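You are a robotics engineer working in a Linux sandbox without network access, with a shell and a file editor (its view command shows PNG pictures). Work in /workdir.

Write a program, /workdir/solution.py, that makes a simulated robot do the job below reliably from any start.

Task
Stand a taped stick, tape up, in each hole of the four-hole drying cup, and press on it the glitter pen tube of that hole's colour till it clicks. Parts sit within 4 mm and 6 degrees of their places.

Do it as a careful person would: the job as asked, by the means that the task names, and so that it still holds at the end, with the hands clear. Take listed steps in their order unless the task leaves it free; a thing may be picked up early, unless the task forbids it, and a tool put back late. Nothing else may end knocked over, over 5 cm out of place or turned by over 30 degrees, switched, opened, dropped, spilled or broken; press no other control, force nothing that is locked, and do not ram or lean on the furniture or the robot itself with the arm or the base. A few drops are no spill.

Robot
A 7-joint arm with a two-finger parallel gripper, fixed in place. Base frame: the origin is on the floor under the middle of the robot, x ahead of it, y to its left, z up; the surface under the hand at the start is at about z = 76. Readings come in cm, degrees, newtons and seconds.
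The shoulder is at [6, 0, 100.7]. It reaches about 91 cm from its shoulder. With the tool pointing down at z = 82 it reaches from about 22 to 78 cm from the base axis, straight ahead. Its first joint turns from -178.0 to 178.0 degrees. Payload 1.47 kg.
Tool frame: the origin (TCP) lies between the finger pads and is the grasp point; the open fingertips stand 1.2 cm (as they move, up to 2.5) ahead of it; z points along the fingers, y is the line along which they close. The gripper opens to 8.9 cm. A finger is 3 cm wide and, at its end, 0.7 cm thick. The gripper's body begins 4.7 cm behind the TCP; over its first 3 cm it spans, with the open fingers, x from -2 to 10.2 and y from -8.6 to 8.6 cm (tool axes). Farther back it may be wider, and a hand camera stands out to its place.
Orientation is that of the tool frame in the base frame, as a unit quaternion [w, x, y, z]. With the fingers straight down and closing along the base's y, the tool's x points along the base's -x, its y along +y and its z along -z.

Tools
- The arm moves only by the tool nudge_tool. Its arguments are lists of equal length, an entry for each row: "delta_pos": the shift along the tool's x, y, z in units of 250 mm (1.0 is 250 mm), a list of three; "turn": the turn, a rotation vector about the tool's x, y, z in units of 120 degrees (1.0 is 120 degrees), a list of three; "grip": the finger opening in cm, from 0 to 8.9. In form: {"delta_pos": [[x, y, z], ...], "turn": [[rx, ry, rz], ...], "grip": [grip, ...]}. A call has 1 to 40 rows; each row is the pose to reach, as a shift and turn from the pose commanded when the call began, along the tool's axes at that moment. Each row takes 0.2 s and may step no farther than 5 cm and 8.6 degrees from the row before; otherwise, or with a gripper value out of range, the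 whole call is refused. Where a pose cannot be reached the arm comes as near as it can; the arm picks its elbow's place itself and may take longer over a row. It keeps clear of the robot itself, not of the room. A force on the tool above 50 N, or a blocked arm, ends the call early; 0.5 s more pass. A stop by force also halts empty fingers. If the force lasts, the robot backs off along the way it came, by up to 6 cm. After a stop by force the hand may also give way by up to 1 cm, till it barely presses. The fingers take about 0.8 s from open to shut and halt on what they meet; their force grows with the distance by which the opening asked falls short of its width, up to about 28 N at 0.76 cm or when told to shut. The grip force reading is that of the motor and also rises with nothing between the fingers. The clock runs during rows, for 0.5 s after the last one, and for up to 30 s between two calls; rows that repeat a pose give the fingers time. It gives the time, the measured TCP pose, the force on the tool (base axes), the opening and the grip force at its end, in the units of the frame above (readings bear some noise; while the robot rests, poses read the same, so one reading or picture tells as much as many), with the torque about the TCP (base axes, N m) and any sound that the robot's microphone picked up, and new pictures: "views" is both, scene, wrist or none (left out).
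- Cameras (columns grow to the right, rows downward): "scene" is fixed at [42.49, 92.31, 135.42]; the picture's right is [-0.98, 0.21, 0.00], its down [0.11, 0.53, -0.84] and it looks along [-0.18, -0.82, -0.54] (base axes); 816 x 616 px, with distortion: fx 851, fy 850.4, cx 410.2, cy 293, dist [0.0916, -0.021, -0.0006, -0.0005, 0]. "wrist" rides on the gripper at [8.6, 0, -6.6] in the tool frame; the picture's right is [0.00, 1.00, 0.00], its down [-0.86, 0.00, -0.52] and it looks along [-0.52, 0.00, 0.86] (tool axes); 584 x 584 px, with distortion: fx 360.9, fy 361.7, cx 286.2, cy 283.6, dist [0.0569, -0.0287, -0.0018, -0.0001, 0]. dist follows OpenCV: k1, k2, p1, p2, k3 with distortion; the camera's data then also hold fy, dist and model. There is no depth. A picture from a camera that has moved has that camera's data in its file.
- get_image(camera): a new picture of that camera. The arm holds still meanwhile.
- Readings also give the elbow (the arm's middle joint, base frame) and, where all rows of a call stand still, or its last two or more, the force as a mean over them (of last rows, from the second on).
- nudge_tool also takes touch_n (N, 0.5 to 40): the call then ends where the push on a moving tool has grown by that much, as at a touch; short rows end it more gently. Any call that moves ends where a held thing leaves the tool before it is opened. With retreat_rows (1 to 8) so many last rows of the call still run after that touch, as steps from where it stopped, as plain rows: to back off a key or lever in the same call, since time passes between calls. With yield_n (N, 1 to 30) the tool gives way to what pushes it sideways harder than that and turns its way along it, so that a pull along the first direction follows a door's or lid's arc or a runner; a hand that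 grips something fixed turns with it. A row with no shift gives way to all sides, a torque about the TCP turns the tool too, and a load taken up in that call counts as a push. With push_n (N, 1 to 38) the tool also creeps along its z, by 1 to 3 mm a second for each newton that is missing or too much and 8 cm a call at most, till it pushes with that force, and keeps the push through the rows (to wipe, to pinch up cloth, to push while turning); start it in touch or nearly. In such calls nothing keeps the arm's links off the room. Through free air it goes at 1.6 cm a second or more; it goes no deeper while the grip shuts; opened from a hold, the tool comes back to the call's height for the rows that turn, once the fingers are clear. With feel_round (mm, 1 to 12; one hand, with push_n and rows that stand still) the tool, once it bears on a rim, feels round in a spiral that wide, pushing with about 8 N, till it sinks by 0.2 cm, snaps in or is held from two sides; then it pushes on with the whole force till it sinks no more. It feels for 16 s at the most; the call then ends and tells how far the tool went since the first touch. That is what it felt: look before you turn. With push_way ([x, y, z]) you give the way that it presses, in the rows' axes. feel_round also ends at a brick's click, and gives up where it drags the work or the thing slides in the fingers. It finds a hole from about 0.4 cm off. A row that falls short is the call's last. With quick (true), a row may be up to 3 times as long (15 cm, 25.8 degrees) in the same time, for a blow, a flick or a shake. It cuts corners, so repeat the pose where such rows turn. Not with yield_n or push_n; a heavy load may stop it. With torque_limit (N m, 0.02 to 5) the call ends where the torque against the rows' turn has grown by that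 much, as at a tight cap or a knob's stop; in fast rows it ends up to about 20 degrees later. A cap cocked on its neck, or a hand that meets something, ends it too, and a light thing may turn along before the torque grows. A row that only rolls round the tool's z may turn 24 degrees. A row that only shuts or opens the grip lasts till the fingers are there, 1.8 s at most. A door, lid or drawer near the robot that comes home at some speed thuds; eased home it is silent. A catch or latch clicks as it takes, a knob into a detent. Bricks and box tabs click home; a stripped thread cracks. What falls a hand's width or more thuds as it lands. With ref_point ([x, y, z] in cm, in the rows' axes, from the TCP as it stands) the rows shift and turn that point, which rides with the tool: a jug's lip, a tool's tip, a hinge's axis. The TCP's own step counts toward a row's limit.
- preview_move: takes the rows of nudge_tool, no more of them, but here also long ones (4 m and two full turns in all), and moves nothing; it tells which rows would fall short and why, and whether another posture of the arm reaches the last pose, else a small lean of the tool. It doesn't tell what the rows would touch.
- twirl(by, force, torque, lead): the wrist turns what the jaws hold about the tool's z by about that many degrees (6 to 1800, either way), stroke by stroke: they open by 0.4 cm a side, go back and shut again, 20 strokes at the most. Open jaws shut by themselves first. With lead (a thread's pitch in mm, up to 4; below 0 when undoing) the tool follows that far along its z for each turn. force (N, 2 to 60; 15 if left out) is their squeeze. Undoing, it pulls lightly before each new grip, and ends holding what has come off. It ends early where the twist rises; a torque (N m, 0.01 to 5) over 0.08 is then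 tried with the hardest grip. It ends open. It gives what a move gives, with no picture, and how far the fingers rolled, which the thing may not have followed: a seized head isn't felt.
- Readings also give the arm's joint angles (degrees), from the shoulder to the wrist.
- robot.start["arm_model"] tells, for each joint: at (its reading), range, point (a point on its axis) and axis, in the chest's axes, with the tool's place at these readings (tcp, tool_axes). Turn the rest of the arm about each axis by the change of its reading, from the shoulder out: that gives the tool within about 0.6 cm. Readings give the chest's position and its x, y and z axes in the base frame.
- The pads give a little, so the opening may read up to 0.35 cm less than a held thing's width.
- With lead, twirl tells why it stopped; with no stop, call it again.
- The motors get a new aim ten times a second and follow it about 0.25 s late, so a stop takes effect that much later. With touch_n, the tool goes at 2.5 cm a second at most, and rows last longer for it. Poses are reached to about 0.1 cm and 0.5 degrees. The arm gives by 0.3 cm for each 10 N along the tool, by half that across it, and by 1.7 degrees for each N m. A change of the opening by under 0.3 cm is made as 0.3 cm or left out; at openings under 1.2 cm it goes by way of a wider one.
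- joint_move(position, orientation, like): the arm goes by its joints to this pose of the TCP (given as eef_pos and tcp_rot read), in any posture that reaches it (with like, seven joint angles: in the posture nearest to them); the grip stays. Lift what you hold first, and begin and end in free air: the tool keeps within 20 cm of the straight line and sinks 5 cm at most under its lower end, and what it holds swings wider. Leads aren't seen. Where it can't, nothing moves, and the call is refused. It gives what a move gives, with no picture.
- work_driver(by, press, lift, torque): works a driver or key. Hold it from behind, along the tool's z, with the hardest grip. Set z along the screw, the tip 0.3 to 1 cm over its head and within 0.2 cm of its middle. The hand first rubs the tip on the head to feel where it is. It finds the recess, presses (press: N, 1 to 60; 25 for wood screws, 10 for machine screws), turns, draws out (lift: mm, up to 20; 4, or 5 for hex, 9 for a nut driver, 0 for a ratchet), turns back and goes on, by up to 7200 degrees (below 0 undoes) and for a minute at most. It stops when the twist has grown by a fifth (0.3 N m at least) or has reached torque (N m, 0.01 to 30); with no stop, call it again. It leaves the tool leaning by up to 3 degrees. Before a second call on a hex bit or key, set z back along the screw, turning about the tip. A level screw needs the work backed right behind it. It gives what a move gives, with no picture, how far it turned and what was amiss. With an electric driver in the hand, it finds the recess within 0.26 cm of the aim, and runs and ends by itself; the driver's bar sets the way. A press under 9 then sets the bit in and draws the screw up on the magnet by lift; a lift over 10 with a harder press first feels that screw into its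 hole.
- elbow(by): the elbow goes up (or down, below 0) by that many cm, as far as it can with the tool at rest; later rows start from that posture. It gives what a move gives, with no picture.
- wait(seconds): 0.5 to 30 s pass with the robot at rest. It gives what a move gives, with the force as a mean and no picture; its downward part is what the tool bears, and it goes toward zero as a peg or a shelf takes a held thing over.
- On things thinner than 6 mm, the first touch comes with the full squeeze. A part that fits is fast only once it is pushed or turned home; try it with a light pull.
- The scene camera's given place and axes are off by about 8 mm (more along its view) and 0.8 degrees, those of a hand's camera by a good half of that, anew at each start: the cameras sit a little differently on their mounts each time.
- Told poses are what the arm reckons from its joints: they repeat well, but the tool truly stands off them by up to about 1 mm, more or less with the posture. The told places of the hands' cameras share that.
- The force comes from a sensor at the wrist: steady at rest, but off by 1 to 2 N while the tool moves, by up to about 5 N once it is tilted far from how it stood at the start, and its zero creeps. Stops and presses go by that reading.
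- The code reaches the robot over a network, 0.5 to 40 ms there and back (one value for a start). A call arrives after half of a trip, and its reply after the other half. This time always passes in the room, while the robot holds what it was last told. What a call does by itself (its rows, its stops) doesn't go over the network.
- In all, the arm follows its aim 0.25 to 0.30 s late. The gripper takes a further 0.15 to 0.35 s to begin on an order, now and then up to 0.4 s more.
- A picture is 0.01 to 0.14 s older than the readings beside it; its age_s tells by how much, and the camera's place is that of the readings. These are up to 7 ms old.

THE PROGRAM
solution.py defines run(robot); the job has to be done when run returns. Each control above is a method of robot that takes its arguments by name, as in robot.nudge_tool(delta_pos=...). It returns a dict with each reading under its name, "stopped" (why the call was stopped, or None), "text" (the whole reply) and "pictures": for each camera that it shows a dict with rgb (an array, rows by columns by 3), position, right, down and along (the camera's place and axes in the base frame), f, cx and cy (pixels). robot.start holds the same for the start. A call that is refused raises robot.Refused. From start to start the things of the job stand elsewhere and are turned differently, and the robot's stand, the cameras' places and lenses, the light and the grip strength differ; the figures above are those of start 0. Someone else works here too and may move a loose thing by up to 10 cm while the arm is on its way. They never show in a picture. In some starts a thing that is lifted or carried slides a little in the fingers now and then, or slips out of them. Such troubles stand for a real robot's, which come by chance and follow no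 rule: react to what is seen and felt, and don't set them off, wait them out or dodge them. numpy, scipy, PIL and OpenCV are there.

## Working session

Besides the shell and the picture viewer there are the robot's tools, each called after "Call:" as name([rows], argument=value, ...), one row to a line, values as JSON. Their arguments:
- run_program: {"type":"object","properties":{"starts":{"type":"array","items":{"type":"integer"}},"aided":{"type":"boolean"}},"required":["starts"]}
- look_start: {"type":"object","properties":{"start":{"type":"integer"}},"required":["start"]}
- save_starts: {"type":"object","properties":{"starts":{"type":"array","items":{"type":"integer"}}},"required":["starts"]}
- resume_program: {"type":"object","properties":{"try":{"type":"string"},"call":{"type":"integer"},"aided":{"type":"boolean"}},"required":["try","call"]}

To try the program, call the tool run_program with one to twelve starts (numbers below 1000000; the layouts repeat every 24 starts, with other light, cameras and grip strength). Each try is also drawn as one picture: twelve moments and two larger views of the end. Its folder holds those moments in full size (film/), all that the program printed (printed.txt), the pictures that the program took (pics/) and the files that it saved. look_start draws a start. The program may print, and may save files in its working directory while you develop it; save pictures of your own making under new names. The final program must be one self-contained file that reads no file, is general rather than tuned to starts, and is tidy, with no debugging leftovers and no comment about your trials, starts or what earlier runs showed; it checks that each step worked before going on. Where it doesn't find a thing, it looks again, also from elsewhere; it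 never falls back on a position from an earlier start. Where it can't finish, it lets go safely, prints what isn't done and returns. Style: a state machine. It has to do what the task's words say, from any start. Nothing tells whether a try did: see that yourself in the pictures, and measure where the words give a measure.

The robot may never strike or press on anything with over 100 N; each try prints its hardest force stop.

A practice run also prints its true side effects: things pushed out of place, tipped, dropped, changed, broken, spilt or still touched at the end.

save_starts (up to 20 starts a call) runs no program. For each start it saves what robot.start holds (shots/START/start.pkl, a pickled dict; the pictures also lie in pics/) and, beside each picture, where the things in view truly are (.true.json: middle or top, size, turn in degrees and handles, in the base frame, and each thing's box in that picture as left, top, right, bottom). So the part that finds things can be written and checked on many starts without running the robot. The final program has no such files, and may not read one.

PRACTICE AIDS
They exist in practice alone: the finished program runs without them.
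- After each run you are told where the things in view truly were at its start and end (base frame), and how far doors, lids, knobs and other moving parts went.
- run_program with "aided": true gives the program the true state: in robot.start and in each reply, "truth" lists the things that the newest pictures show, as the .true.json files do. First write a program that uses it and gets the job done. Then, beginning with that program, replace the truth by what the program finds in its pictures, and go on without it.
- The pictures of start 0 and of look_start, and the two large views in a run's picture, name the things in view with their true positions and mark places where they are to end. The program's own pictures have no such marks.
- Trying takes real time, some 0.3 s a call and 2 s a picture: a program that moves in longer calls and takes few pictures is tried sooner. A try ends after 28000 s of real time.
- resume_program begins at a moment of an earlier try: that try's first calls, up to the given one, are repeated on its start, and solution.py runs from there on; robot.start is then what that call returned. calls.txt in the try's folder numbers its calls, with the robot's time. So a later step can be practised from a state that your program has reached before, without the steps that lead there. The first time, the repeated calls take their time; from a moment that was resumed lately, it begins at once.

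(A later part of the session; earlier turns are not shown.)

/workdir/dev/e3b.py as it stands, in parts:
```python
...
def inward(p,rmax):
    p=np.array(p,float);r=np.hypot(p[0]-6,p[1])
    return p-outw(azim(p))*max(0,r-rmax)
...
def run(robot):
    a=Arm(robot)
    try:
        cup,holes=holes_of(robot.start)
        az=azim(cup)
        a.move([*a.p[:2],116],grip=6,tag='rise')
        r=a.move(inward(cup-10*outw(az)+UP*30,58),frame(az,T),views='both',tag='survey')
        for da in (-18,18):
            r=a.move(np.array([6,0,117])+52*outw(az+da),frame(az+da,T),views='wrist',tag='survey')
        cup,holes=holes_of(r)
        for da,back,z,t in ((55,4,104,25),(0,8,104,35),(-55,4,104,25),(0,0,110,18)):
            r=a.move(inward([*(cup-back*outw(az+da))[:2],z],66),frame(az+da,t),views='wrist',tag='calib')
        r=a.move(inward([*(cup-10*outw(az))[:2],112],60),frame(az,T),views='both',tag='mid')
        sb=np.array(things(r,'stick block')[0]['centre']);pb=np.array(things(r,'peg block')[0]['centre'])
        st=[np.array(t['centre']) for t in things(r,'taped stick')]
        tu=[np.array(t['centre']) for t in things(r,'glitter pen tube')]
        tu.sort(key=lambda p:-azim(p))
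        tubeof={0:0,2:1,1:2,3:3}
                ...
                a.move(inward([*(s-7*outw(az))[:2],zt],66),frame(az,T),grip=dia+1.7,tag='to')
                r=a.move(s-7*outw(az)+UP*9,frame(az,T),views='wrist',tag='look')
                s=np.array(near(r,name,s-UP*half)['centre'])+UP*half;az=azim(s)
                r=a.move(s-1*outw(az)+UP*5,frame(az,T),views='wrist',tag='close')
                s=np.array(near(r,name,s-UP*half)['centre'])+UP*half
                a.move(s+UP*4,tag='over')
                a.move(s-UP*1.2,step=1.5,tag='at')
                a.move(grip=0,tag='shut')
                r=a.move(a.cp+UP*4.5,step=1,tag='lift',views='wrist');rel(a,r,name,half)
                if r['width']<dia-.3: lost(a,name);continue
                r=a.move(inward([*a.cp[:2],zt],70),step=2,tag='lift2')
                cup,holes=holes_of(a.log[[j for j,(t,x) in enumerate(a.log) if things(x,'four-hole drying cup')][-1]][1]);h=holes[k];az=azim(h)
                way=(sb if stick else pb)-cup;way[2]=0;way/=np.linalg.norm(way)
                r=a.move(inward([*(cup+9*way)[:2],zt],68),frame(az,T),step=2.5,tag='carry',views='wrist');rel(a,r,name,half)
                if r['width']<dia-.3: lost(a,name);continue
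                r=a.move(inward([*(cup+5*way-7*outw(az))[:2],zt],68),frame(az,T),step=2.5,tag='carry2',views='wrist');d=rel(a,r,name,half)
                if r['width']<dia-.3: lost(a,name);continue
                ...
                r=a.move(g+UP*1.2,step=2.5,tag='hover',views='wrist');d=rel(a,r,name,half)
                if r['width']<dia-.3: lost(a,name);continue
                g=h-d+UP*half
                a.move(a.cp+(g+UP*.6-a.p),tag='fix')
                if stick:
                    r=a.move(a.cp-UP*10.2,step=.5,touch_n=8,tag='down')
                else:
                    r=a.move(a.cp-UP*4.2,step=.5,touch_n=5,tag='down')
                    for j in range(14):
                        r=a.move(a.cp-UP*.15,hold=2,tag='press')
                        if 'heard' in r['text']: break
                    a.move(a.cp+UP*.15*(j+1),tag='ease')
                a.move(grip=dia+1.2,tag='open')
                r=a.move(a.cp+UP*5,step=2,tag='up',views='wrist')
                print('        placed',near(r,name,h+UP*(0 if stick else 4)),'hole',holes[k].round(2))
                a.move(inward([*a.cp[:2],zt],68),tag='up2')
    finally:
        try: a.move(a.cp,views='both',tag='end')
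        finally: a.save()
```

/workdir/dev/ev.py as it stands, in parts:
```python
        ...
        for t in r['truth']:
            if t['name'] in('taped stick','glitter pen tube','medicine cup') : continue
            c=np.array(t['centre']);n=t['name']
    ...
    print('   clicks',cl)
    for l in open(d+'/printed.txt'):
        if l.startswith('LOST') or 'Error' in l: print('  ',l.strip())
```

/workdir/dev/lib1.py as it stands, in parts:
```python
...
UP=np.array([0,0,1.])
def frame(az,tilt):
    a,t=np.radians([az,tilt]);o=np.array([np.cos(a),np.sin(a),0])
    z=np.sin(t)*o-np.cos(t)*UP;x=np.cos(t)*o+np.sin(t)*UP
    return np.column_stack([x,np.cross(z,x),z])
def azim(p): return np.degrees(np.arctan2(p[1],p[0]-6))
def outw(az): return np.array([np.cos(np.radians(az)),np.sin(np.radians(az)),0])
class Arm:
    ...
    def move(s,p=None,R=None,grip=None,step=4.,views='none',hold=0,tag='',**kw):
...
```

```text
truly, at the end (base frame, cm): four-hole drying cup middle [46.7, 46.6, 81.6], turned 169.0 degrees; taped stick middle [48.3, 44.2, 86.4], turned -64.0 degrees; taped stick middle [49.1, 48.2, 86.4], turned -60.0 degrees; taped stick middle [44.3, 44.9, 86.4], turned -53.0 degrees; taped stick middle [45.1, 49.0, 86.4], turned -49.0 degrees; glitter pen tube middle [48.4, 44.2, 98.7], turned -8.0 degrees; glitter pen tube middle [44.3, 44.9, 98.7], turned -11.0 degrees; glitter pen tube middle [45.1, 49.0, 98.7], turned 0.0 degrees; glitter pen tube middle [49.1, 48.2, 98.7], turned -9.0 degrees; peg block middle [63.0, 36.9, 78.3], turned -23.0 degrees; stick block middle [31.8, 56.5, 77.8], turned -40.0 degrees; wooden coaster middle [62.9, 56.6, 76.4], turned -50.0 degrees; tile coaster middle [71.4, 48.1, 76.4], turned -41.0 degrees
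truly, parts that move: scale tare button slides from 0 (shut) to 2 (open) mm: -0 at the start, -0 to -0 on the way, -0 at the end
173 side t 248.1 [51.96, 42.35, 109.99] e [ 0.07  0.03 -0.01] [ 0.1 -0.1 -0.2] F [-0.9, 0.7, 0.1] w 1.22 27.8 
174 above t 249.1 [48.49, 44.46, 109.89] e [ 0.05  0.12 -0.11] [ 0.   0.  -0.2] F [-0.8, 0.8, 0.1] w 1.22 27.8 
175 hover t 249.9 [48.51, 44.44, 108.54] e [ 0.07  0.1  -0.02] [ 0.1 -0.1 -0.2] F [-0.7, 0.8, 0.0] w 1.22 27.7 
        in hand: out -0.11 side 0.05 top 1.26 tilt 0 [95.8, 109.8]
176 fix t 250.6 [48.46, 44.31, 107.92] e [ 0.12  0.07 -0.09] [ 0.   0.1 -0.3] F [-0.7, 0.5, 0.1] w 1.22 27.8 
177 down t 253.2 [48.5, 44.36, 104.52] e [0.16 0.12 0.71] [ 0.1 -0.2 -0.2] F [-0.9, 0.6, 1.3] w 1.22 28.3 ["stopped in row 9: the force on the tool changed by as much as was asked; the commanded pose now lies on the row's line, as far along as the tool got"]
178 press t 254.4 [48.46, 44.27, 104.49] e [0.12 0.03 0.12] [ 0.3 -0.2 -0.2] F [-1.0, 0.8, 2.7] w 1.22 28.3 
179 press t 255.5 [48.48, 44.28, 104.49] e [0.14 0.04 0.27] [ 0.3 -0.3 -0.2] F [-1.1, 0.7, 3.8] w 1.22 28.3 
180 press t 256.7 [48.41, 44.33, 104.49] e [0.07 0.09 0.42] [ 0.4 -0.5 -0.2] F [-0.8, 0.4, 5.7] w 1.22 27.7 
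181 press t 257.9 [48.45, 44.35, 104.49] e [0.11 0.11 0.57] [ 0.4 -0.5 -0.2] F [-0.9, 0.3, 7.4] w 1.22 27.7 
182 press t 259.0 [48.49, 44.37, 104.48] e [0.15 0.13 0.71] [ 0.4 -0.5 -0.2] F [-1.2, -0.3, 8.0] w 1.22 28.5 
183 press t 260.2 [48.47, 44.38, 104.47] e [0.13 0.14 0.85] [ 0.3 -0.6 -0.3] F [-1.3, -0.1, 10.2] w 1.22 27.8 
184 press t 261.4 [48.5, 44.34, 104.46] e [0.16 0.1  0.99] [ 0.6 -0.6 -0.3] F [-1.3, -0.1, 11.3] w 1.22 28.1 
185 press t 262.5 [48.54, 44.4, 104.44] e [0.2  0.16 1.12] [ 0.6 -0.6 -0.3] F [-2.0, -0.6, 13.5] w 1.22 27.6 
186 press t 263.7 [48.46, 44.41, 104.35] e [0.12 0.17 1.18] [ 0.6 -0.7 -0.3] F [-1.2, 0.0, 13.7] w 1.22 28.1 ['heard: snap']
187 ease t 264.5 [48.48, 44.33, 104.42] e [ 0.14  0.09 -0.1 ] [ 0.3 -0.2 -0.3] F [-0.5, 0.7, -0.4] w 1.22 27.6 
188 open t 265.6 [48.48, 44.34, 104.42] e [ 0.14  0.1  -0.1 ] [-0.2 -0.  -0.3] F [-1.0, 0.5, 0.0] w 2.39 0.1 
189 up t 266.8 [48.49, 44.34, 109.47] e [ 0.15  0.1  -0.05] [-0.2 -0.  -0.3] F [-0.8, 0.7, -0.2] w 2.39 0.0 
        placed {'name': 'glitter pen tube', 'centre': [48.4, 44.2, 98.7], 'size': [1.2, 1.2, 14.0], 'yaw': -8.0, 'tilt': 0, 'foot_top_z': [91.7, 105.7]} hole [48.29 44.24 87.2 ]
190 up2 t 267.6 [48.48, 44.34, 109.91] e [ 0.14  0.1  -0.09] [-0.2 -0.1 -0.1] F [-0.9, 0.8, 0.0] w 2.39 0.0 
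191 end t 268.3 [48.49, 44.34, 109.92] e [ 0.15  0.1  -0.08] [-0.2 -0.  -0.3] F [-0.8, 0.7, 0.0] w 2.39 0.0

start 33: the program ran to its end; ended at 274 s after 194 calls; force stops 0; side effects: none; picture: runs/007_start33/film.png
truly, at the start (base frame, cm): four-hole drying cup middle [50.5, 49.4, 81.6], turned -157.0 degrees; taped stick middle [27.5, 54.4, 84.8], turned -46.0 degrees; taped stick middle [30.5, 51.4, 84.8], turned -46.0 degrees; taped stick middle [33.4, 48.3, 84.8], turned -46.0 degrees; taped stick middle [36.3, 45.3, 84.8], turned -46.0 degrees; glitter pen tube middle [67.7, 29.9, 84.8], turned -24.0 degrees; glitter pen tube middle [60.0, 33.3, 84.8], turned -24.0 degrees; glitter pen tube middle [71.6, 28.2, 84.8], turned -24.0 degrees; glitter pen tube middle [63.9, 31.6, 84.8], turned -24.0 degrees; stick block middle [31.9, 49.8, 77.8], turned -46.0 degrees
truly, at the end (base frame, cm): four-hole drying cup middle [50.5, 49.4, 81.6], turned -157.0 degrees; taped stick middle [53.2, 48.4, 86.4], turned -68.0 degrees; taped stick middle [51.6, 52.1, 86.4], turned -56.0 degrees; taped stick middle [49.4, 46.7, 86.4], turned -59.0 degrees; taped stick middle [47.8, 50.4, 86.4], turned -52.0 degrees; glitter pen tube middle [53.2, 48.5, 98.7], turned 14.0 degrees; glitter pen tube middle [49.4, 46.7, 98.7], turned -9.0 degrees; glitter pen tube middle [47.8, 50.4, 98.7], turned 3.0 degrees; glitter pen tube middle [51.6, 52.1, 98.7], turned -3.0 degrees; wooden coaster middle [62.9, 56.6, 76.4], turned -50.0 degrees; tile coaster middle [71.4, 48.1, 76.4], turned -41.0 degrees; stick block middle [31.9, 49.8, 77.8], turned -46.0 degrees; peg block middle [65.8, 30.9, 78.3], turned -24.0 degrees; sponge middle [45.6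, 76.0, 77.6]; medicine cup middle [82.4, 52.7, 78.0], turned -15.0 degrees; scale tare button middle [61.8, 78.8, 77.9], slid to -0.0 (shut 0.0, open 0.2)
truly, parts that move: scale tare button slides from 0 (shut) to 2 (open) mm: -0 at the start, -0 to -0 on the way, -0 at the end
1.19 28.5 
176 above t 253.6 [53.2, 48.45, 109.86] e [-0.05  0.04 -0.14] [-0.1  0.  -0.2] F [0.1, 0.0, -0.1] w 1.19 28.2 
177 hover t 254.4 [53.23, 48.45, 108.55] e [-0.02  0.04 -0.03] [-0.   0.1 -0.1] F [0.1, 0.1, 0.2] w 1.19 27.5 
        in hand: out -0.13 side 0.06 top 1.35 tilt 0 [95.9, 109.9]
178 fix t 255.1 [53.33, 48.43, 107.81] e [-0.02  0.02 -0.12] [-0.   0.2 -0.1] F [0.2, 0.3, -0.2] w 1.19 27.8 
179 down t 257.7 [53.37, 48.46, 104.51] e [0.02 0.05 0.78] [-0.   0.2 -0.1] F [0.1, 0.1, 1.3] w 1.19 28.3 ["stopped in row 9: the force on the tool changed by as much as was asked; the commanded pose now lies on the row's line, as far along as the tool got"]
180 press t 258.8 [53.37, 48.47, 104.5] e [0.02 0.06 0.14] [-0.   0.1 -0.1] F [0.0, 0.2, 2.9] w 1.19 27.7 
181 press t 260.0 [53.38, 48.47, 104.49] e [0.03 0.06 0.28] [ 0.1  0.  -0.1] F [0.0, 0.3, 4.0] w 1.19 27.6 
182 press t 261.1 [53.39, 48.49, 104.48] e [0.04 0.08 0.42] [ 0.2 -0.1 -0.1] F [-0.3, 0.0, 5.8] w 1.19 27.8 
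183 press t 262.3 [53.4, 48.49, 104.47] e [0.05 0.08 0.56] [ 0.2 -0.1 -0.1] F [-0.3, -0.2, 6.9] w 1.19 27.4 
184 press t 263.4 [53.41, 48.5, 104.47] e [0.06 0.09 0.71] [ 0.4 -0.1 -0.2] F [-0.4, -0.3, 7.9] w 1.19 27.7 
185 press t 264.6 [53.4, 48.51, 104.46] e [0.05 0.1  0.85] [ 0.4 -0.1 -0.2] F [-0.4, -0.5, 9.4] w 1.19 28.1 
186 press t 265.7 [53.41, 48.52, 104.46] e [0.06 0.11 1.  ] [ 0.4 -0.1 -0.2] F [-0.6, -0.7, 10.5] w 1.19 27.8 
187 press t 266.9 [53.38, 48.54, 104.45] e [0.03 0.13 1.14] [ 0.3 -0.3 -0.2] F [-0.5, -1.0, 12.1] w 1.19 28.0 
188 press t 268.0 [53.41, 48.5, 104.44] e [0.06 0.09 1.28] [ 0.6 -0.4 -0.2] F [-0.7, -0.7, 12.8] w 1.19 27.6 
189 press t 269.1 [53.4, 48.55, 104.33] e [0.05 0.14 1.32] [ 0.5 -0.5 -0.2] F [-0.4, -0.9, 14.0] w 1.19 27.8 ['heard: snap']
190 ease t 270.0 [53.32, 48.49, 104.41] e [-0.03  0.08 -0.1 ] [ 0.  -0.  -0.1] F [0.5, 0.2, -0.2] w 1.19 27.8 
191 open t 271.2 [53.32, 48.5, 104.41] e [-0.03  0.09 -0.1 ] [ 0.  -0.  -0.1] F [0.0, 0.2, -0.2] w 2.34 0.1 
192 up t 272.3 [53.33, 48.49, 109.36] e [-0.02  0.08 -0.15] [ 0.  -0.  -0.1] F [0.2, 0.4, -0.5] w 2.34 0.0 
        placed {'name': 'glitter pen tube', 'centre': [53.2, 48.5, 98.7], 'size': [1.2, 1.2, 14.0], 'yaw': 14.0, 'tilt': 0, 'foot_top_z': [91.7, 105.7]} hole [53.14 48.33 87.2 ]
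193 up2 t 273.1 [53.32, 48.47, 109.9] e [-0.03  0.06 -0.1 ] [ 0.  -0.  -0.1] F [0.0, 0.2, -0.1] w 2.34 0.1 
194 end t 273.8 [53.33, 48.47, 109.91] e [-0.02  0.06 -0.09] [ 0.  -0.  -0.1] F [0.1, 0.3, -0.1] w 2.34 0.1

start 34: the program ran to its end; ended at 255 s after 186 calls; force stops 0; side effects: none; picture: runs/007_start34/film.png
truly, at the start (base frame, cm): four-hole drying cup middle [37.6, 37.8, 81.6], turned -81.0 degrees; taped stick middle [35.6, 57.7, 84.8], turned -48.0 degrees; taped stick middle [38.4, 54.6, 84.8], turned -48.0 degrees; taped stick middle [41.2, 51.5, 84.8], turned -48.0 degrees; taped stick middle [44.1, 48.4, 84.8], turned -48.0 degrees; glitter pen tube middle [56.3, 24.2, 84.8], turned -62.0 degrees; glitter pen tube middle [52.4, 31.6, 84.8], turned -62.0 degrees; glitter pen tube middle [58.3, 20.5, 84.8], turned -62.0 degrees; glitter pen tube middle [54.3, 27.9, 84.8], turned -62.0 degrees
truly, at the end (base frame, cm): four-hole drying cup middle [37.6, 37.8, 81.6], turned -81.0 degrees; taped stick middle [35.8, 35.4, 86.4], turned -57.0 degrees; taped stick middle [39.9, 36.1, 86.4], turned -62.0 degrees; taped stick middle [35.2, 39.5, 86.4], turned -50.0 degrees; taped stick middle [39.2, 40.2, 86.4], turned -50.0 degrees; glitter pen tube middle [39.2, 40.2, 98.7], turned -37.0 degrees; glitter pen tube middle [39.8, 36.1, 98.7], turned -52.0 degrees; glitter pen tube middle [35.8, 35.4, 98.7], turned -31.0 degrees; glitter pen tube middle [35.2, 39.5, 98.7], turned -39.0 degrees; stick block middle [39.9, 53.0, 77.8], turned -48.0 degrees; peg block middle [55.3, 26.0, 78.3], turned -62.0 degrees; wooden coaster middle [59.4, 53.1, 76.4], turned -50.0 degrees; tile coaster middle [67.9, 44.6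, 76.4], turned -41.0 degrees
.1] F [-0.3, -0.4, 0.3] w 1.22 22.7 
        in hand: out -0.03 side 0.02 top 1.23 tilt 0 [97.1, 111.1]
169 side t 235.7 [43.41, 33.87, 110.01] e [ 0.13 -0.03  0.01] [ 0.1 -0.2 -0.1] F [-0.7, -0.3, 0.6] w 1.22 22.5 
170 above t 236.6 [40.01, 36.08, 109.88] e [ 0.07 -0.03 -0.12] [-0.  -0.1 -0.3] F [-0.3, -0.4, 0.1] w 1.22 22.7 
171 hover t 237.4 [40.02, 36.11, 108.57] e [ 0.08  0.   -0.05] [-0.  -0.2 -0.1] F [-0.6, -0.2, 0.2] w 1.22 22.7 
        in hand: out -0.16 side 0.01 top 1.23 tilt 0 [95.8, 109.8]
172 fix t 238.2 [40.0, 36.19, 107.99] e [ 0.06 -0.02 -0.08] [-0.  -0.2 -0.1] F [-0.5, -0.2, 0.0] w 1.22 23.1 
173 down t 240.7 [40.1, 36.25, 104.54] e [0.16 0.04 0.67] [-0.  -0.2 -0.1] F [-0.4, -0.4, 1.5] w 1.22 22.4 ["stopped in row 9: the force on the tool changed by as much as was asked; the commanded pose now lies on the row's line, as far along as the tool got"]
174 press t 241.9 [40.01, 36.22, 104.53] e [0.07 0.01 0.14] [ 0.1 -0.2 -0.1] F [-0.5, -0.3, 3.4] w 1.22 23.7 
175 press t 243.0 [40.03, 36.25, 104.53] e [0.09 0.04 0.29] [ 0.1 -0.2 -0.1] F [-0.7, -0.3, 4.6] w 1.22 23.0 
176 press t 244.2 [40.05, 36.27, 104.52] e [0.11 0.06 0.43] [ 0.1 -0.4 -0.2] F [-0.8, -0.6, 5.9] w 1.22 22.4 
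177 press t 245.4 [40.03, 36.26, 104.5] e [0.09 0.05 0.56] [ 0.2 -0.4 -0.2] F [-0.7, -1.0, 8.2] w 1.22 23.6 
178 press t 246.5 [40.08, 36.22, 104.5] e [0.14 0.01 0.71] [ 0.3 -0.4 -0.2] F [-0.7, -0.9, 9.5] w 1.22 22.8 
179 press t 247.7 [40.05, 36.27, 104.48] e [0.11 0.06 0.84] [ 0.3 -0.6 -0.2] F [-0.9, -1.1, 12.1] w 1.22 23.4 
180 press t 248.8 [40.09, 36.3, 104.47] e [0.15 0.09 0.98] [ 0.3 -0.6 -0.2] F [-1.2, -1.5, 13.1] w 1.22 22.6 
181 press t 250.0 [40.13, 36.29, 104.4] e [0.19 0.08 1.06] [ 0.5 -0.7 -0.2] F [-0.7, -0.6, 14.6] w 1.22 22.5 ['heard: snap']
182 ease t 250.8 [40.04, 36.22, 104.45] e [ 0.1   0.01 -0.09] [-0.  -0.1 -0.3] F [-0.1, -0.2, 0.2] w 1.22 22.7 
183 open t 251.9 [40.04, 36.23, 104.5] e [ 0.1   0.02 -0.04] [-0.  -0.1 -0.3] F [-0.5, -0.3, 0.5] w 2.39 0.0 
184 up t 253.1 [40.06, 36.23, 109.55] e [0.12 0.02 0.01] [ 0.1 -0.2 -0.2] F [-0.7, -0.3, 0.1] w 2.39 0.1 
        placed {'name': 'glitter pen tube', 'centre': [39.8, 36.1, 98.7], 'size': [1.2, 1.2, 14.0], 'yaw': -52.0, 'tilt': 0, 'foot_top_z': [91.7, 105.7]} hole [39.91 36.12 87.2 ]
185 up2 t 253.9 [40.02, 36.21, 109.93] e [ 0.08  0.   -0.07] [ 0.1 -0.2 -0.2] F [-0.5, -0.3, 0.2] w 2.39 0.0 
186 end t 254.6 [40.02, 36.22, 109.93] e [ 0.08  0.01 -0.07] [ 0.1 -0.2 -0.2] F [-0.4, -0.4, 0.4] w 2.39 0.1

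start 35: the program ran to its end; ended at 259 s after 187 calls; force stops 0; side effects: none; picture: runs/007_start35/film.png
truly, at the start (base frame, cm): four-hole drying cup middle [46.2, 39.6, 81.6], turned 124.0 degrees; taped stick middle [30.3, 53.7, 84.8], turned -11.0 degrees; taped stick middle [34.4, 53.0, 84.8], turned -11.0 degrees; taped stick middle [38.6, 52.2, 84.8], turned -11.0 degrees; taped stick middle [42.7, 51.4, 84.8], turned -11.0 degrees; glitter pen tube middle [59.9, 25.7, 84.8], turned -55.0 degrees; glitter pen tube middle [55.1, 32.6, 84.8], turned -55.0 degrees; glitter pen tube middle [62.3, 22.3, 84.8], turned -55.0 degrees; glitter pen tube middle [57.5, 29.1, 84.8], turned -55.0 degrees; stick block middle [36.5, 52.6, 77.8], turned -11.0 degrees
truly, at the end (base frame, cm): four-hole drying cup middle [46.2, 39.6, 81.6], turned 124.0 degrees; taped stick middle [49.0, 39.1, 86.4], turned -33.0 degrees; taped stick middle [45.6, 36.7, 86.4], turned -29.0 degrees; taped stick middle [46.7, 42.4, 86.4], turned -22.0 degrees; taped stick middle [43.4, 40.1, 86.4], turned -18.0 degrees; glitter pen tube middle [45.6, 36.7, 98.7], turned -37.0 degrees; glitter pen tube middle [43.4, 40.1, 98.7], turned -41.0 degrees; glitter pen tube middle [46.7, 42.4, 98.7], turned -29.0 degrees; glitter pen tube middle [49.0, 39.1, 98.7], turned -40.0 degrees; peg block middle [58.7, 27.4, 78.3], turned -55.0 degrees; stick block middle [36.4, 52.6, 77.8], turned -11.0 degrees; wooden coaster middle [62.9, 49.5, 76.4], turned -50.0 degrees; tile coaster middle [71.4, 41.0, 76.4], turned -41.0 degrees; sponge middle [45.6, 69.0, 77.6]
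truly, parts that move: scale tare button slides from 0 (shut) to 2 (open) mm: -0 at the start, -0 to -0 on the way, -0 at the end
.03 -0.1 ] [ 0.   0.  -0.1] F [0.3, -0.2, -0.2] w 1.2 23.9 
        in hand: out 0.02 side 0.08 top 1.30 tilt 0 [97.2, 111.2]
170 side t 240.0 [51.88, 36.25, 109.94] e [-0.02  0.11 -0.06] [ 0.1 -0.1 -0.1] F [0.0, -0.4, -0.1] w 1.2 23.8 
171 above t 240.9 [49.01, 39.01, 109.98] e [-0.03  0.08 -0.02] [-0.  -0.1 -0.1] F [0.1, -0.2, -0.4] w 1.2 24.1 
172 hover t 241.6 [49.05, 39.02, 108.53] e [ 0.01  0.09 -0.02] [ 0.1 -0.1 -0.1] F [0.0, -0.2, -0.2] w 1.2 24.0 
        in hand: out 0.02 side -0.05 top 1.27 tilt 0 [95.8, 109.8]
173 fix t 242.4 [48.93, 39.03, 107.9] e [-0.01  0.1  -0.1 ] [ 0.   0.  -0.1] F [0.1, -0.2, -0.2] w 1.2 23.7 
174 down t 244.9 [48.99, 39.1, 104.53] e [0.05 0.17 0.73] [ 0.2 -0.3 -0.1] F [-0.1, 0.0, 0.8] w 1.2 23.3 ["stopped in row 9: the force on the tool changed by as much as was asked; the commanded pose now lies on the row's line, as far along as the tool got"]
175 press t 246.0 [49.0, 39.01, 104.51] e [0.06 0.08 0.13] [ 0.2 -0.1 -0.1] F [0.1, -0.3, 3.5] w 1.2 24.1 
176 press t 247.2 [49.02, 39.01, 104.51] e [0.08 0.08 0.28] [ 0.2 -0.1 -0.1] F [0.3, -0.1, 4.4] w 1.2 23.9 
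177 press t 248.3 [49.0, 38.98, 104.49] e [0.06 0.05 0.41] [ 0.3 -0.3 -0.2] F [0.2, 0.0, 6.5] w 1.2 23.9 
178 press t 249.4 [49.05, 39.03, 104.49] e [0.11 0.1  0.56] [ 0.3 -0.3 -0.2] F [0.3, -0.2, 7.5] w 1.2 24.1 
179 press t 250.6 [49.02, 39.02, 104.48] e [0.08 0.09 0.7 ] [ 0.3 -0.4 -0.2] F [0.1, -0.2, 8.5] w 1.2 23.5 
180 press t 251.7 [49.01, 39.14, 104.47] e [0.07 0.21 0.84] [ 0.4 -0.5 -0.1] F [0.1, -0.4, 10.6] w 1.2 23.5 
181 press t 252.8 [49.06, 39.14, 104.45] e [0.12 0.21 0.97] [ 0.4 -0.6 -0.1] F [-0.2, -0.4, 11.6] w 1.2 24.1 
182 press t 254.0 [49.05, 39.11, 104.36] e [0.11 0.18 1.03] [ 0.4 -0.6 -0.1] F [-0.3, -0.6, 13.1] w 1.2 24.1 ['heard: snap']
183 ease t 254.7 [48.94, 38.99, 104.44] e [ 0.    0.06 -0.09] [ 0.1 -0.1 -0.2] F [1.1, 0.5, -0.5] w 1.2 24.1 
184 open t 256.0 [48.9, 38.99, 104.51] e [-0.04  0.06 -0.02] [ 0.1 -0.1 -0.2] F [0.1, 0.1, -0.3] w 2.41 0.0 
185 up t 257.2 [48.94, 39.0, 109.5] e [ 0.    0.07 -0.03] [ 0.1 -0.1 -0.2] F [0.4, -0.5, -0.3] w 2.41 0.0 
        placed {'name': 'glitter pen tube', 'centre': [49.0, 39.1, 98.7], 'size': [1.2, 1.2, 14.0], 'yaw': -40.0, 'tilt': 0, 'foot_top_z': [91.7, 105.7]} hole [49.   39.06 87.2 ]
186 up2 t 257.9 [48.95, 38.95, 109.91] e [ 0.01  0.02 -0.09] [ 0.1 -0.1 -0.2] F [0.0, -0.2, 0.0] w 2.41 0.1 
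187 end t 258.6 [48.95, 38.96, 109.91] e [ 0.01  0.03 -0.09] [ 0.1 -0.1 -0.2] F [0.0, -0.1, -0.3] w 2.41 0.0
```

```bash
cd /workdir; python3 dev/ev.py $(ls -d runs/* | tail -12)
```

```text
== runs/007_start24 187 grip 26.7
   clicks [(11.9, 13.1), (12.3, 13.6), (11.6, 13.3), (12.4, 13.4)]
== runs/007_start25 187 grip 28.6
   clicks [(12.3, 14.2), (12.6, 14.2), (11.9, 13.4), (12.3, 13.9)]
== runs/007_start26 187 grip 28.5
   clicks [(12.5, 13.9), (12.0, 13.3), (12.6, 14.2), (12.3, 13.6)]
== runs/007_start27 195 grip 28.7
   clicks [(12.5, 13.8), (13.2, 14.8), (12.5, 13.8), (13.0, 14.4)]
== runs/007_start28 194 grip 26.7
   clicks [(13.5, 15.1), (13.0, 14.5), (13.1, 13.1), (13.1, 14.5)]
== runs/007_start29 187 grip 25.6
   clicks [(12.6, 13.9), (12.2, 13.3), (12.3, 13.8), (12.5, 13.6)]
== runs/007_start30 192 grip 28.6
   clicks [(12.0, 12.9), (13.1, 13.6), (13.0, 14.2), (12.7, 13.0)]
== runs/007_start31 189 grip 28.8
   113 lift2 MOVED crumpled paper scrap [97.2 33.7 88.9] [97.2 36.1 88.8] 25.0 tcp [64.59, 17.72, 110.02]
   134 look MOVED crumpled paper scrap [97.2 36.1 88.8] [97.2 33.7 88.9] 16.0 tcp [61.44, 13.8, 100.87]
   135 close MOVED crumpled paper scrap [97.2 33.7 88.9] [97.2 36.1 88.8] 25.0 tcp [67.25, 15.31, 96.77]
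   136 over MOVED crumpled paper scrap [97.2 36.1 88.8] [97.2 33.7 88.9] 16.0 tcp [68.19, 15.5, 95.84]
   136 over MOVED crumpled paper scrap [97.2 33.7 88.9] [97.2 36.1 88.8] 25.0 tcp [68.19, 15.5, 95.84]
   137 at MOVED crumpled paper scrap [97.2 36.1 88.8] [97.2 33.7 88.9] 16.0 tcp [68.22, 15.52, 90.66]
   139 lift MOVED crumpled paper scrap [97.2 33.7 88.9] [97.2 36.1 88.8] 25.0 tcp [68.16, 15.49, 95.11]
   140 lift2 MOVED crumpled paper scrap [97.2 36.1 88.8] [97.2 33.7 88.9] 16.0 tcp [68.17, 15.52, 110.02]
   140 lift2 MOVED crumpled paper scrap [97.2 33.7 88.9] [97.2 36.1 88.8] 25.0 tcp [68.17, 15.52, 110.02]
   168 lift2 MOVED crumpled paper scrap [97.2 36.1 88.8] [97.2 33.7 88.9] 16.0 tcp [60.83, 19.98, 109.98]
   clicks [(13.5, 13.7), (12.3, 13.5), (13.8, 14.1), (12.2, 13.5)]
== runs/007_start32 192 grip 28.5
   clicks [(12.5, 13.0), (13.9, 14.4), (13.5, 14.9), (13.5, 13.7)]
== runs/007_start33 195 grip 28.5
   clicks [(13.4, 14.8), (13.0, 13.9), (13.5, 14.6), (12.8, 14.0)]
== runs/007_start34 187 grip 23.7
   clicks [(12.2, 13.7), (12.7, 14.1), (11.8, 13.2), (13.1, 14.6)]
== runs/007_start35 188 grip 24.7
   clicks [(11.9, 13.1), (13.6, 13.7), (12.1, 13.6), (11.6, 13.1)]
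```

```bash
cd /workdir; cat > dev/logs.py <<'E'
import pickle,cv2,numpy as np
def load(d):
    L=pickle.load(open(d+'/log.pkl','rb'))
    for t,r in L:
        for c in r.get('pictures',{}).values():
            if isinstance(c['rgb'],bytes): c['rgb']=cv2.imdecode(np.frombuffer(c['rgb'],np.uint8),1)
    return L
def sheet(ims,cols,path):
    h,w=ims[0].shape[:2];rows=(len(ims)+cols-1)//cols
    W=np.zeros((rows*h,cols*w,3),np.uint8)
    for k,i in enumerate(ims): W[(k//cols)*h:(k//cols+1)*h,(k%cols)*w:(k%cols+1)*w]=i
    cv2.imwrite(path,W[...,::-1])
E
python3 - <<'E'
import sys;sys.path.insert(0,'dev')
from logs import *
ims=[]
for d in ('runs/006_start4','runs/006_start20'):
    L=load(d);I=[r['pictures']['wrist']['rgb'] for t,r in L if t in('lift','carry','carry2','hover')]
    I=I[:4]+I[16:28]
    ims+=[cv2.resize(i[285:475,255:320],None,fx=1.85,fy=1.85,interpolation=cv2.INTER_CUBIC) for i in I]
sheet(ims,16,'tmp/a.png')
E
```

```text
(no output)
```

View /workdir/tmp/a.png

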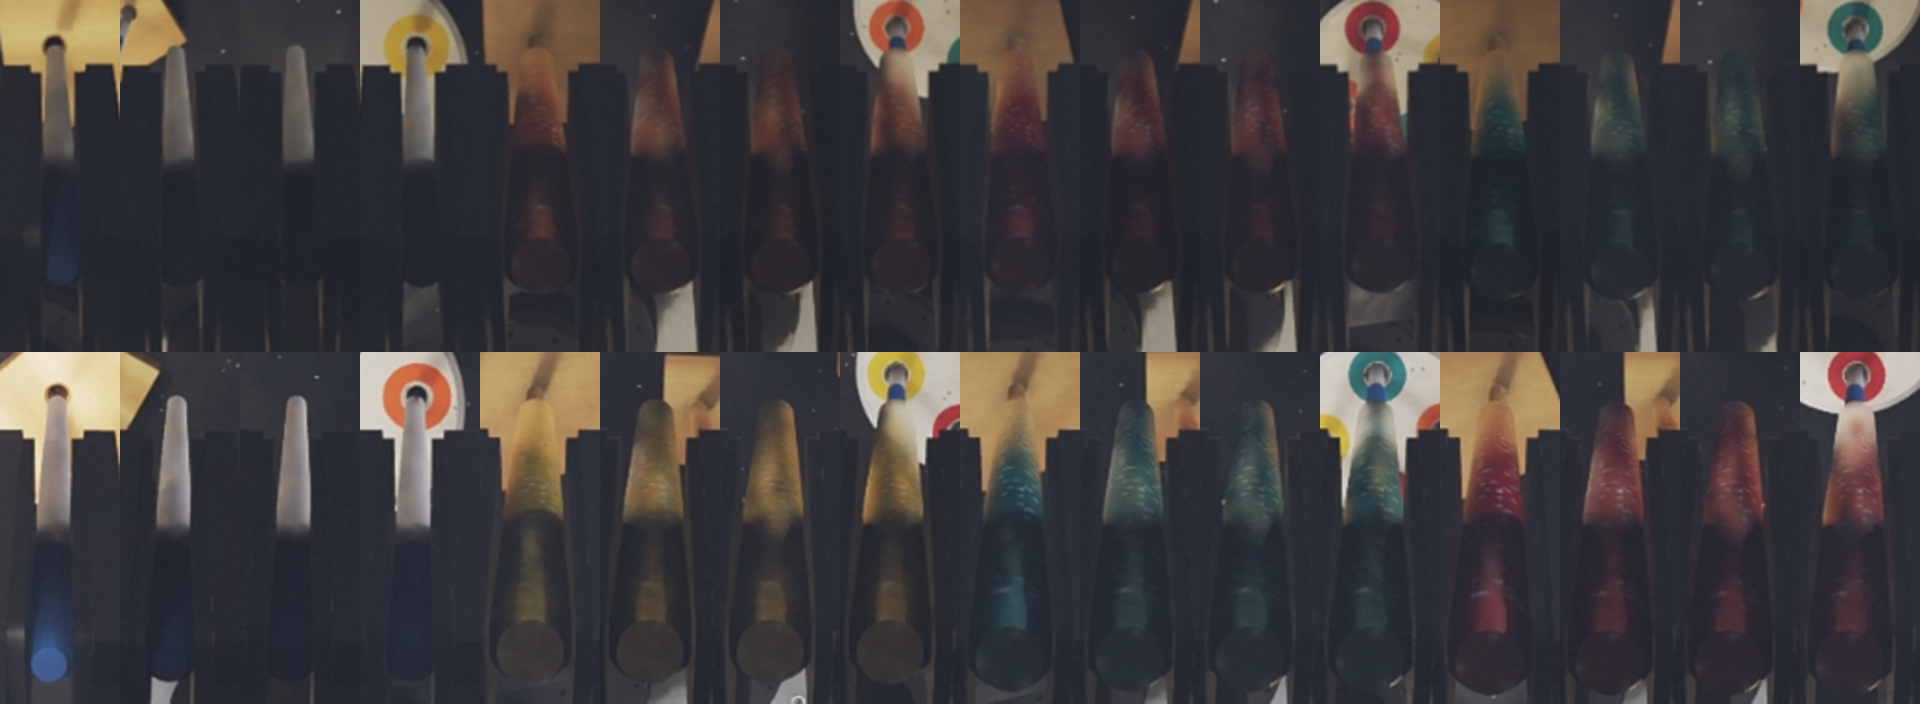

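```bash
cd /workdir; python3 - <<'E'
s=open('dev/e3b.py').read()
s=s.replace("""    finally:
        try: a.move(a.cp,views""","""        az=azim(cup)
        a.move(inward([*(cup-10*outw(az))[:2],113],60),frame(az,T),tag='back')
        for da in (-14,14):
            r=a.move(np.array([6,0,115])+(np.hypot(cup[0]-6,cup[1])-12)*outw(az+da),frame(az+da,T),views='wrist',tag='check')
    finally:
        try: a.move(a.cp,views""")
s=s.replace("r=a.move(a.cp+UP*4.5,step=1,tag='lift',views='wrist')","r=a.move(a.cp+UP*4.5,step=1,tag='lift')")
s=s.replace("r=a.move(a.cp+UP*5,step=2,tag='up',views='wrist')","r=a.move(a.cp+UP*5,step=2,tag='up',views='wrist' if i%2 else 'none')")
s=s.replace("a.move(a.cp-UP*.15,hold=2,tag='press')","a.move(a.cp-UP*.4,hold=2,tag='press')").replace("UP*.15*(j+1)","UP*.4*(j+1)").replace("range(14)","range(6)")
open('dev/e3c.py','w').write("_out=open('out.txt','w')\nimport builtins\ndef print(*a): builtins.print(*a,file=_out,flush=True)\n"+s)
E
cat dev/lib1.py dev/e3c.py > solution.py; sed -i "s#open(d+'/printed.txt')#open(d+'/out.txt')#; s#'medicine cup')#'medicine cup','crumpled paper scrap')#" dev/ev.py
```

```text
(no output)
```

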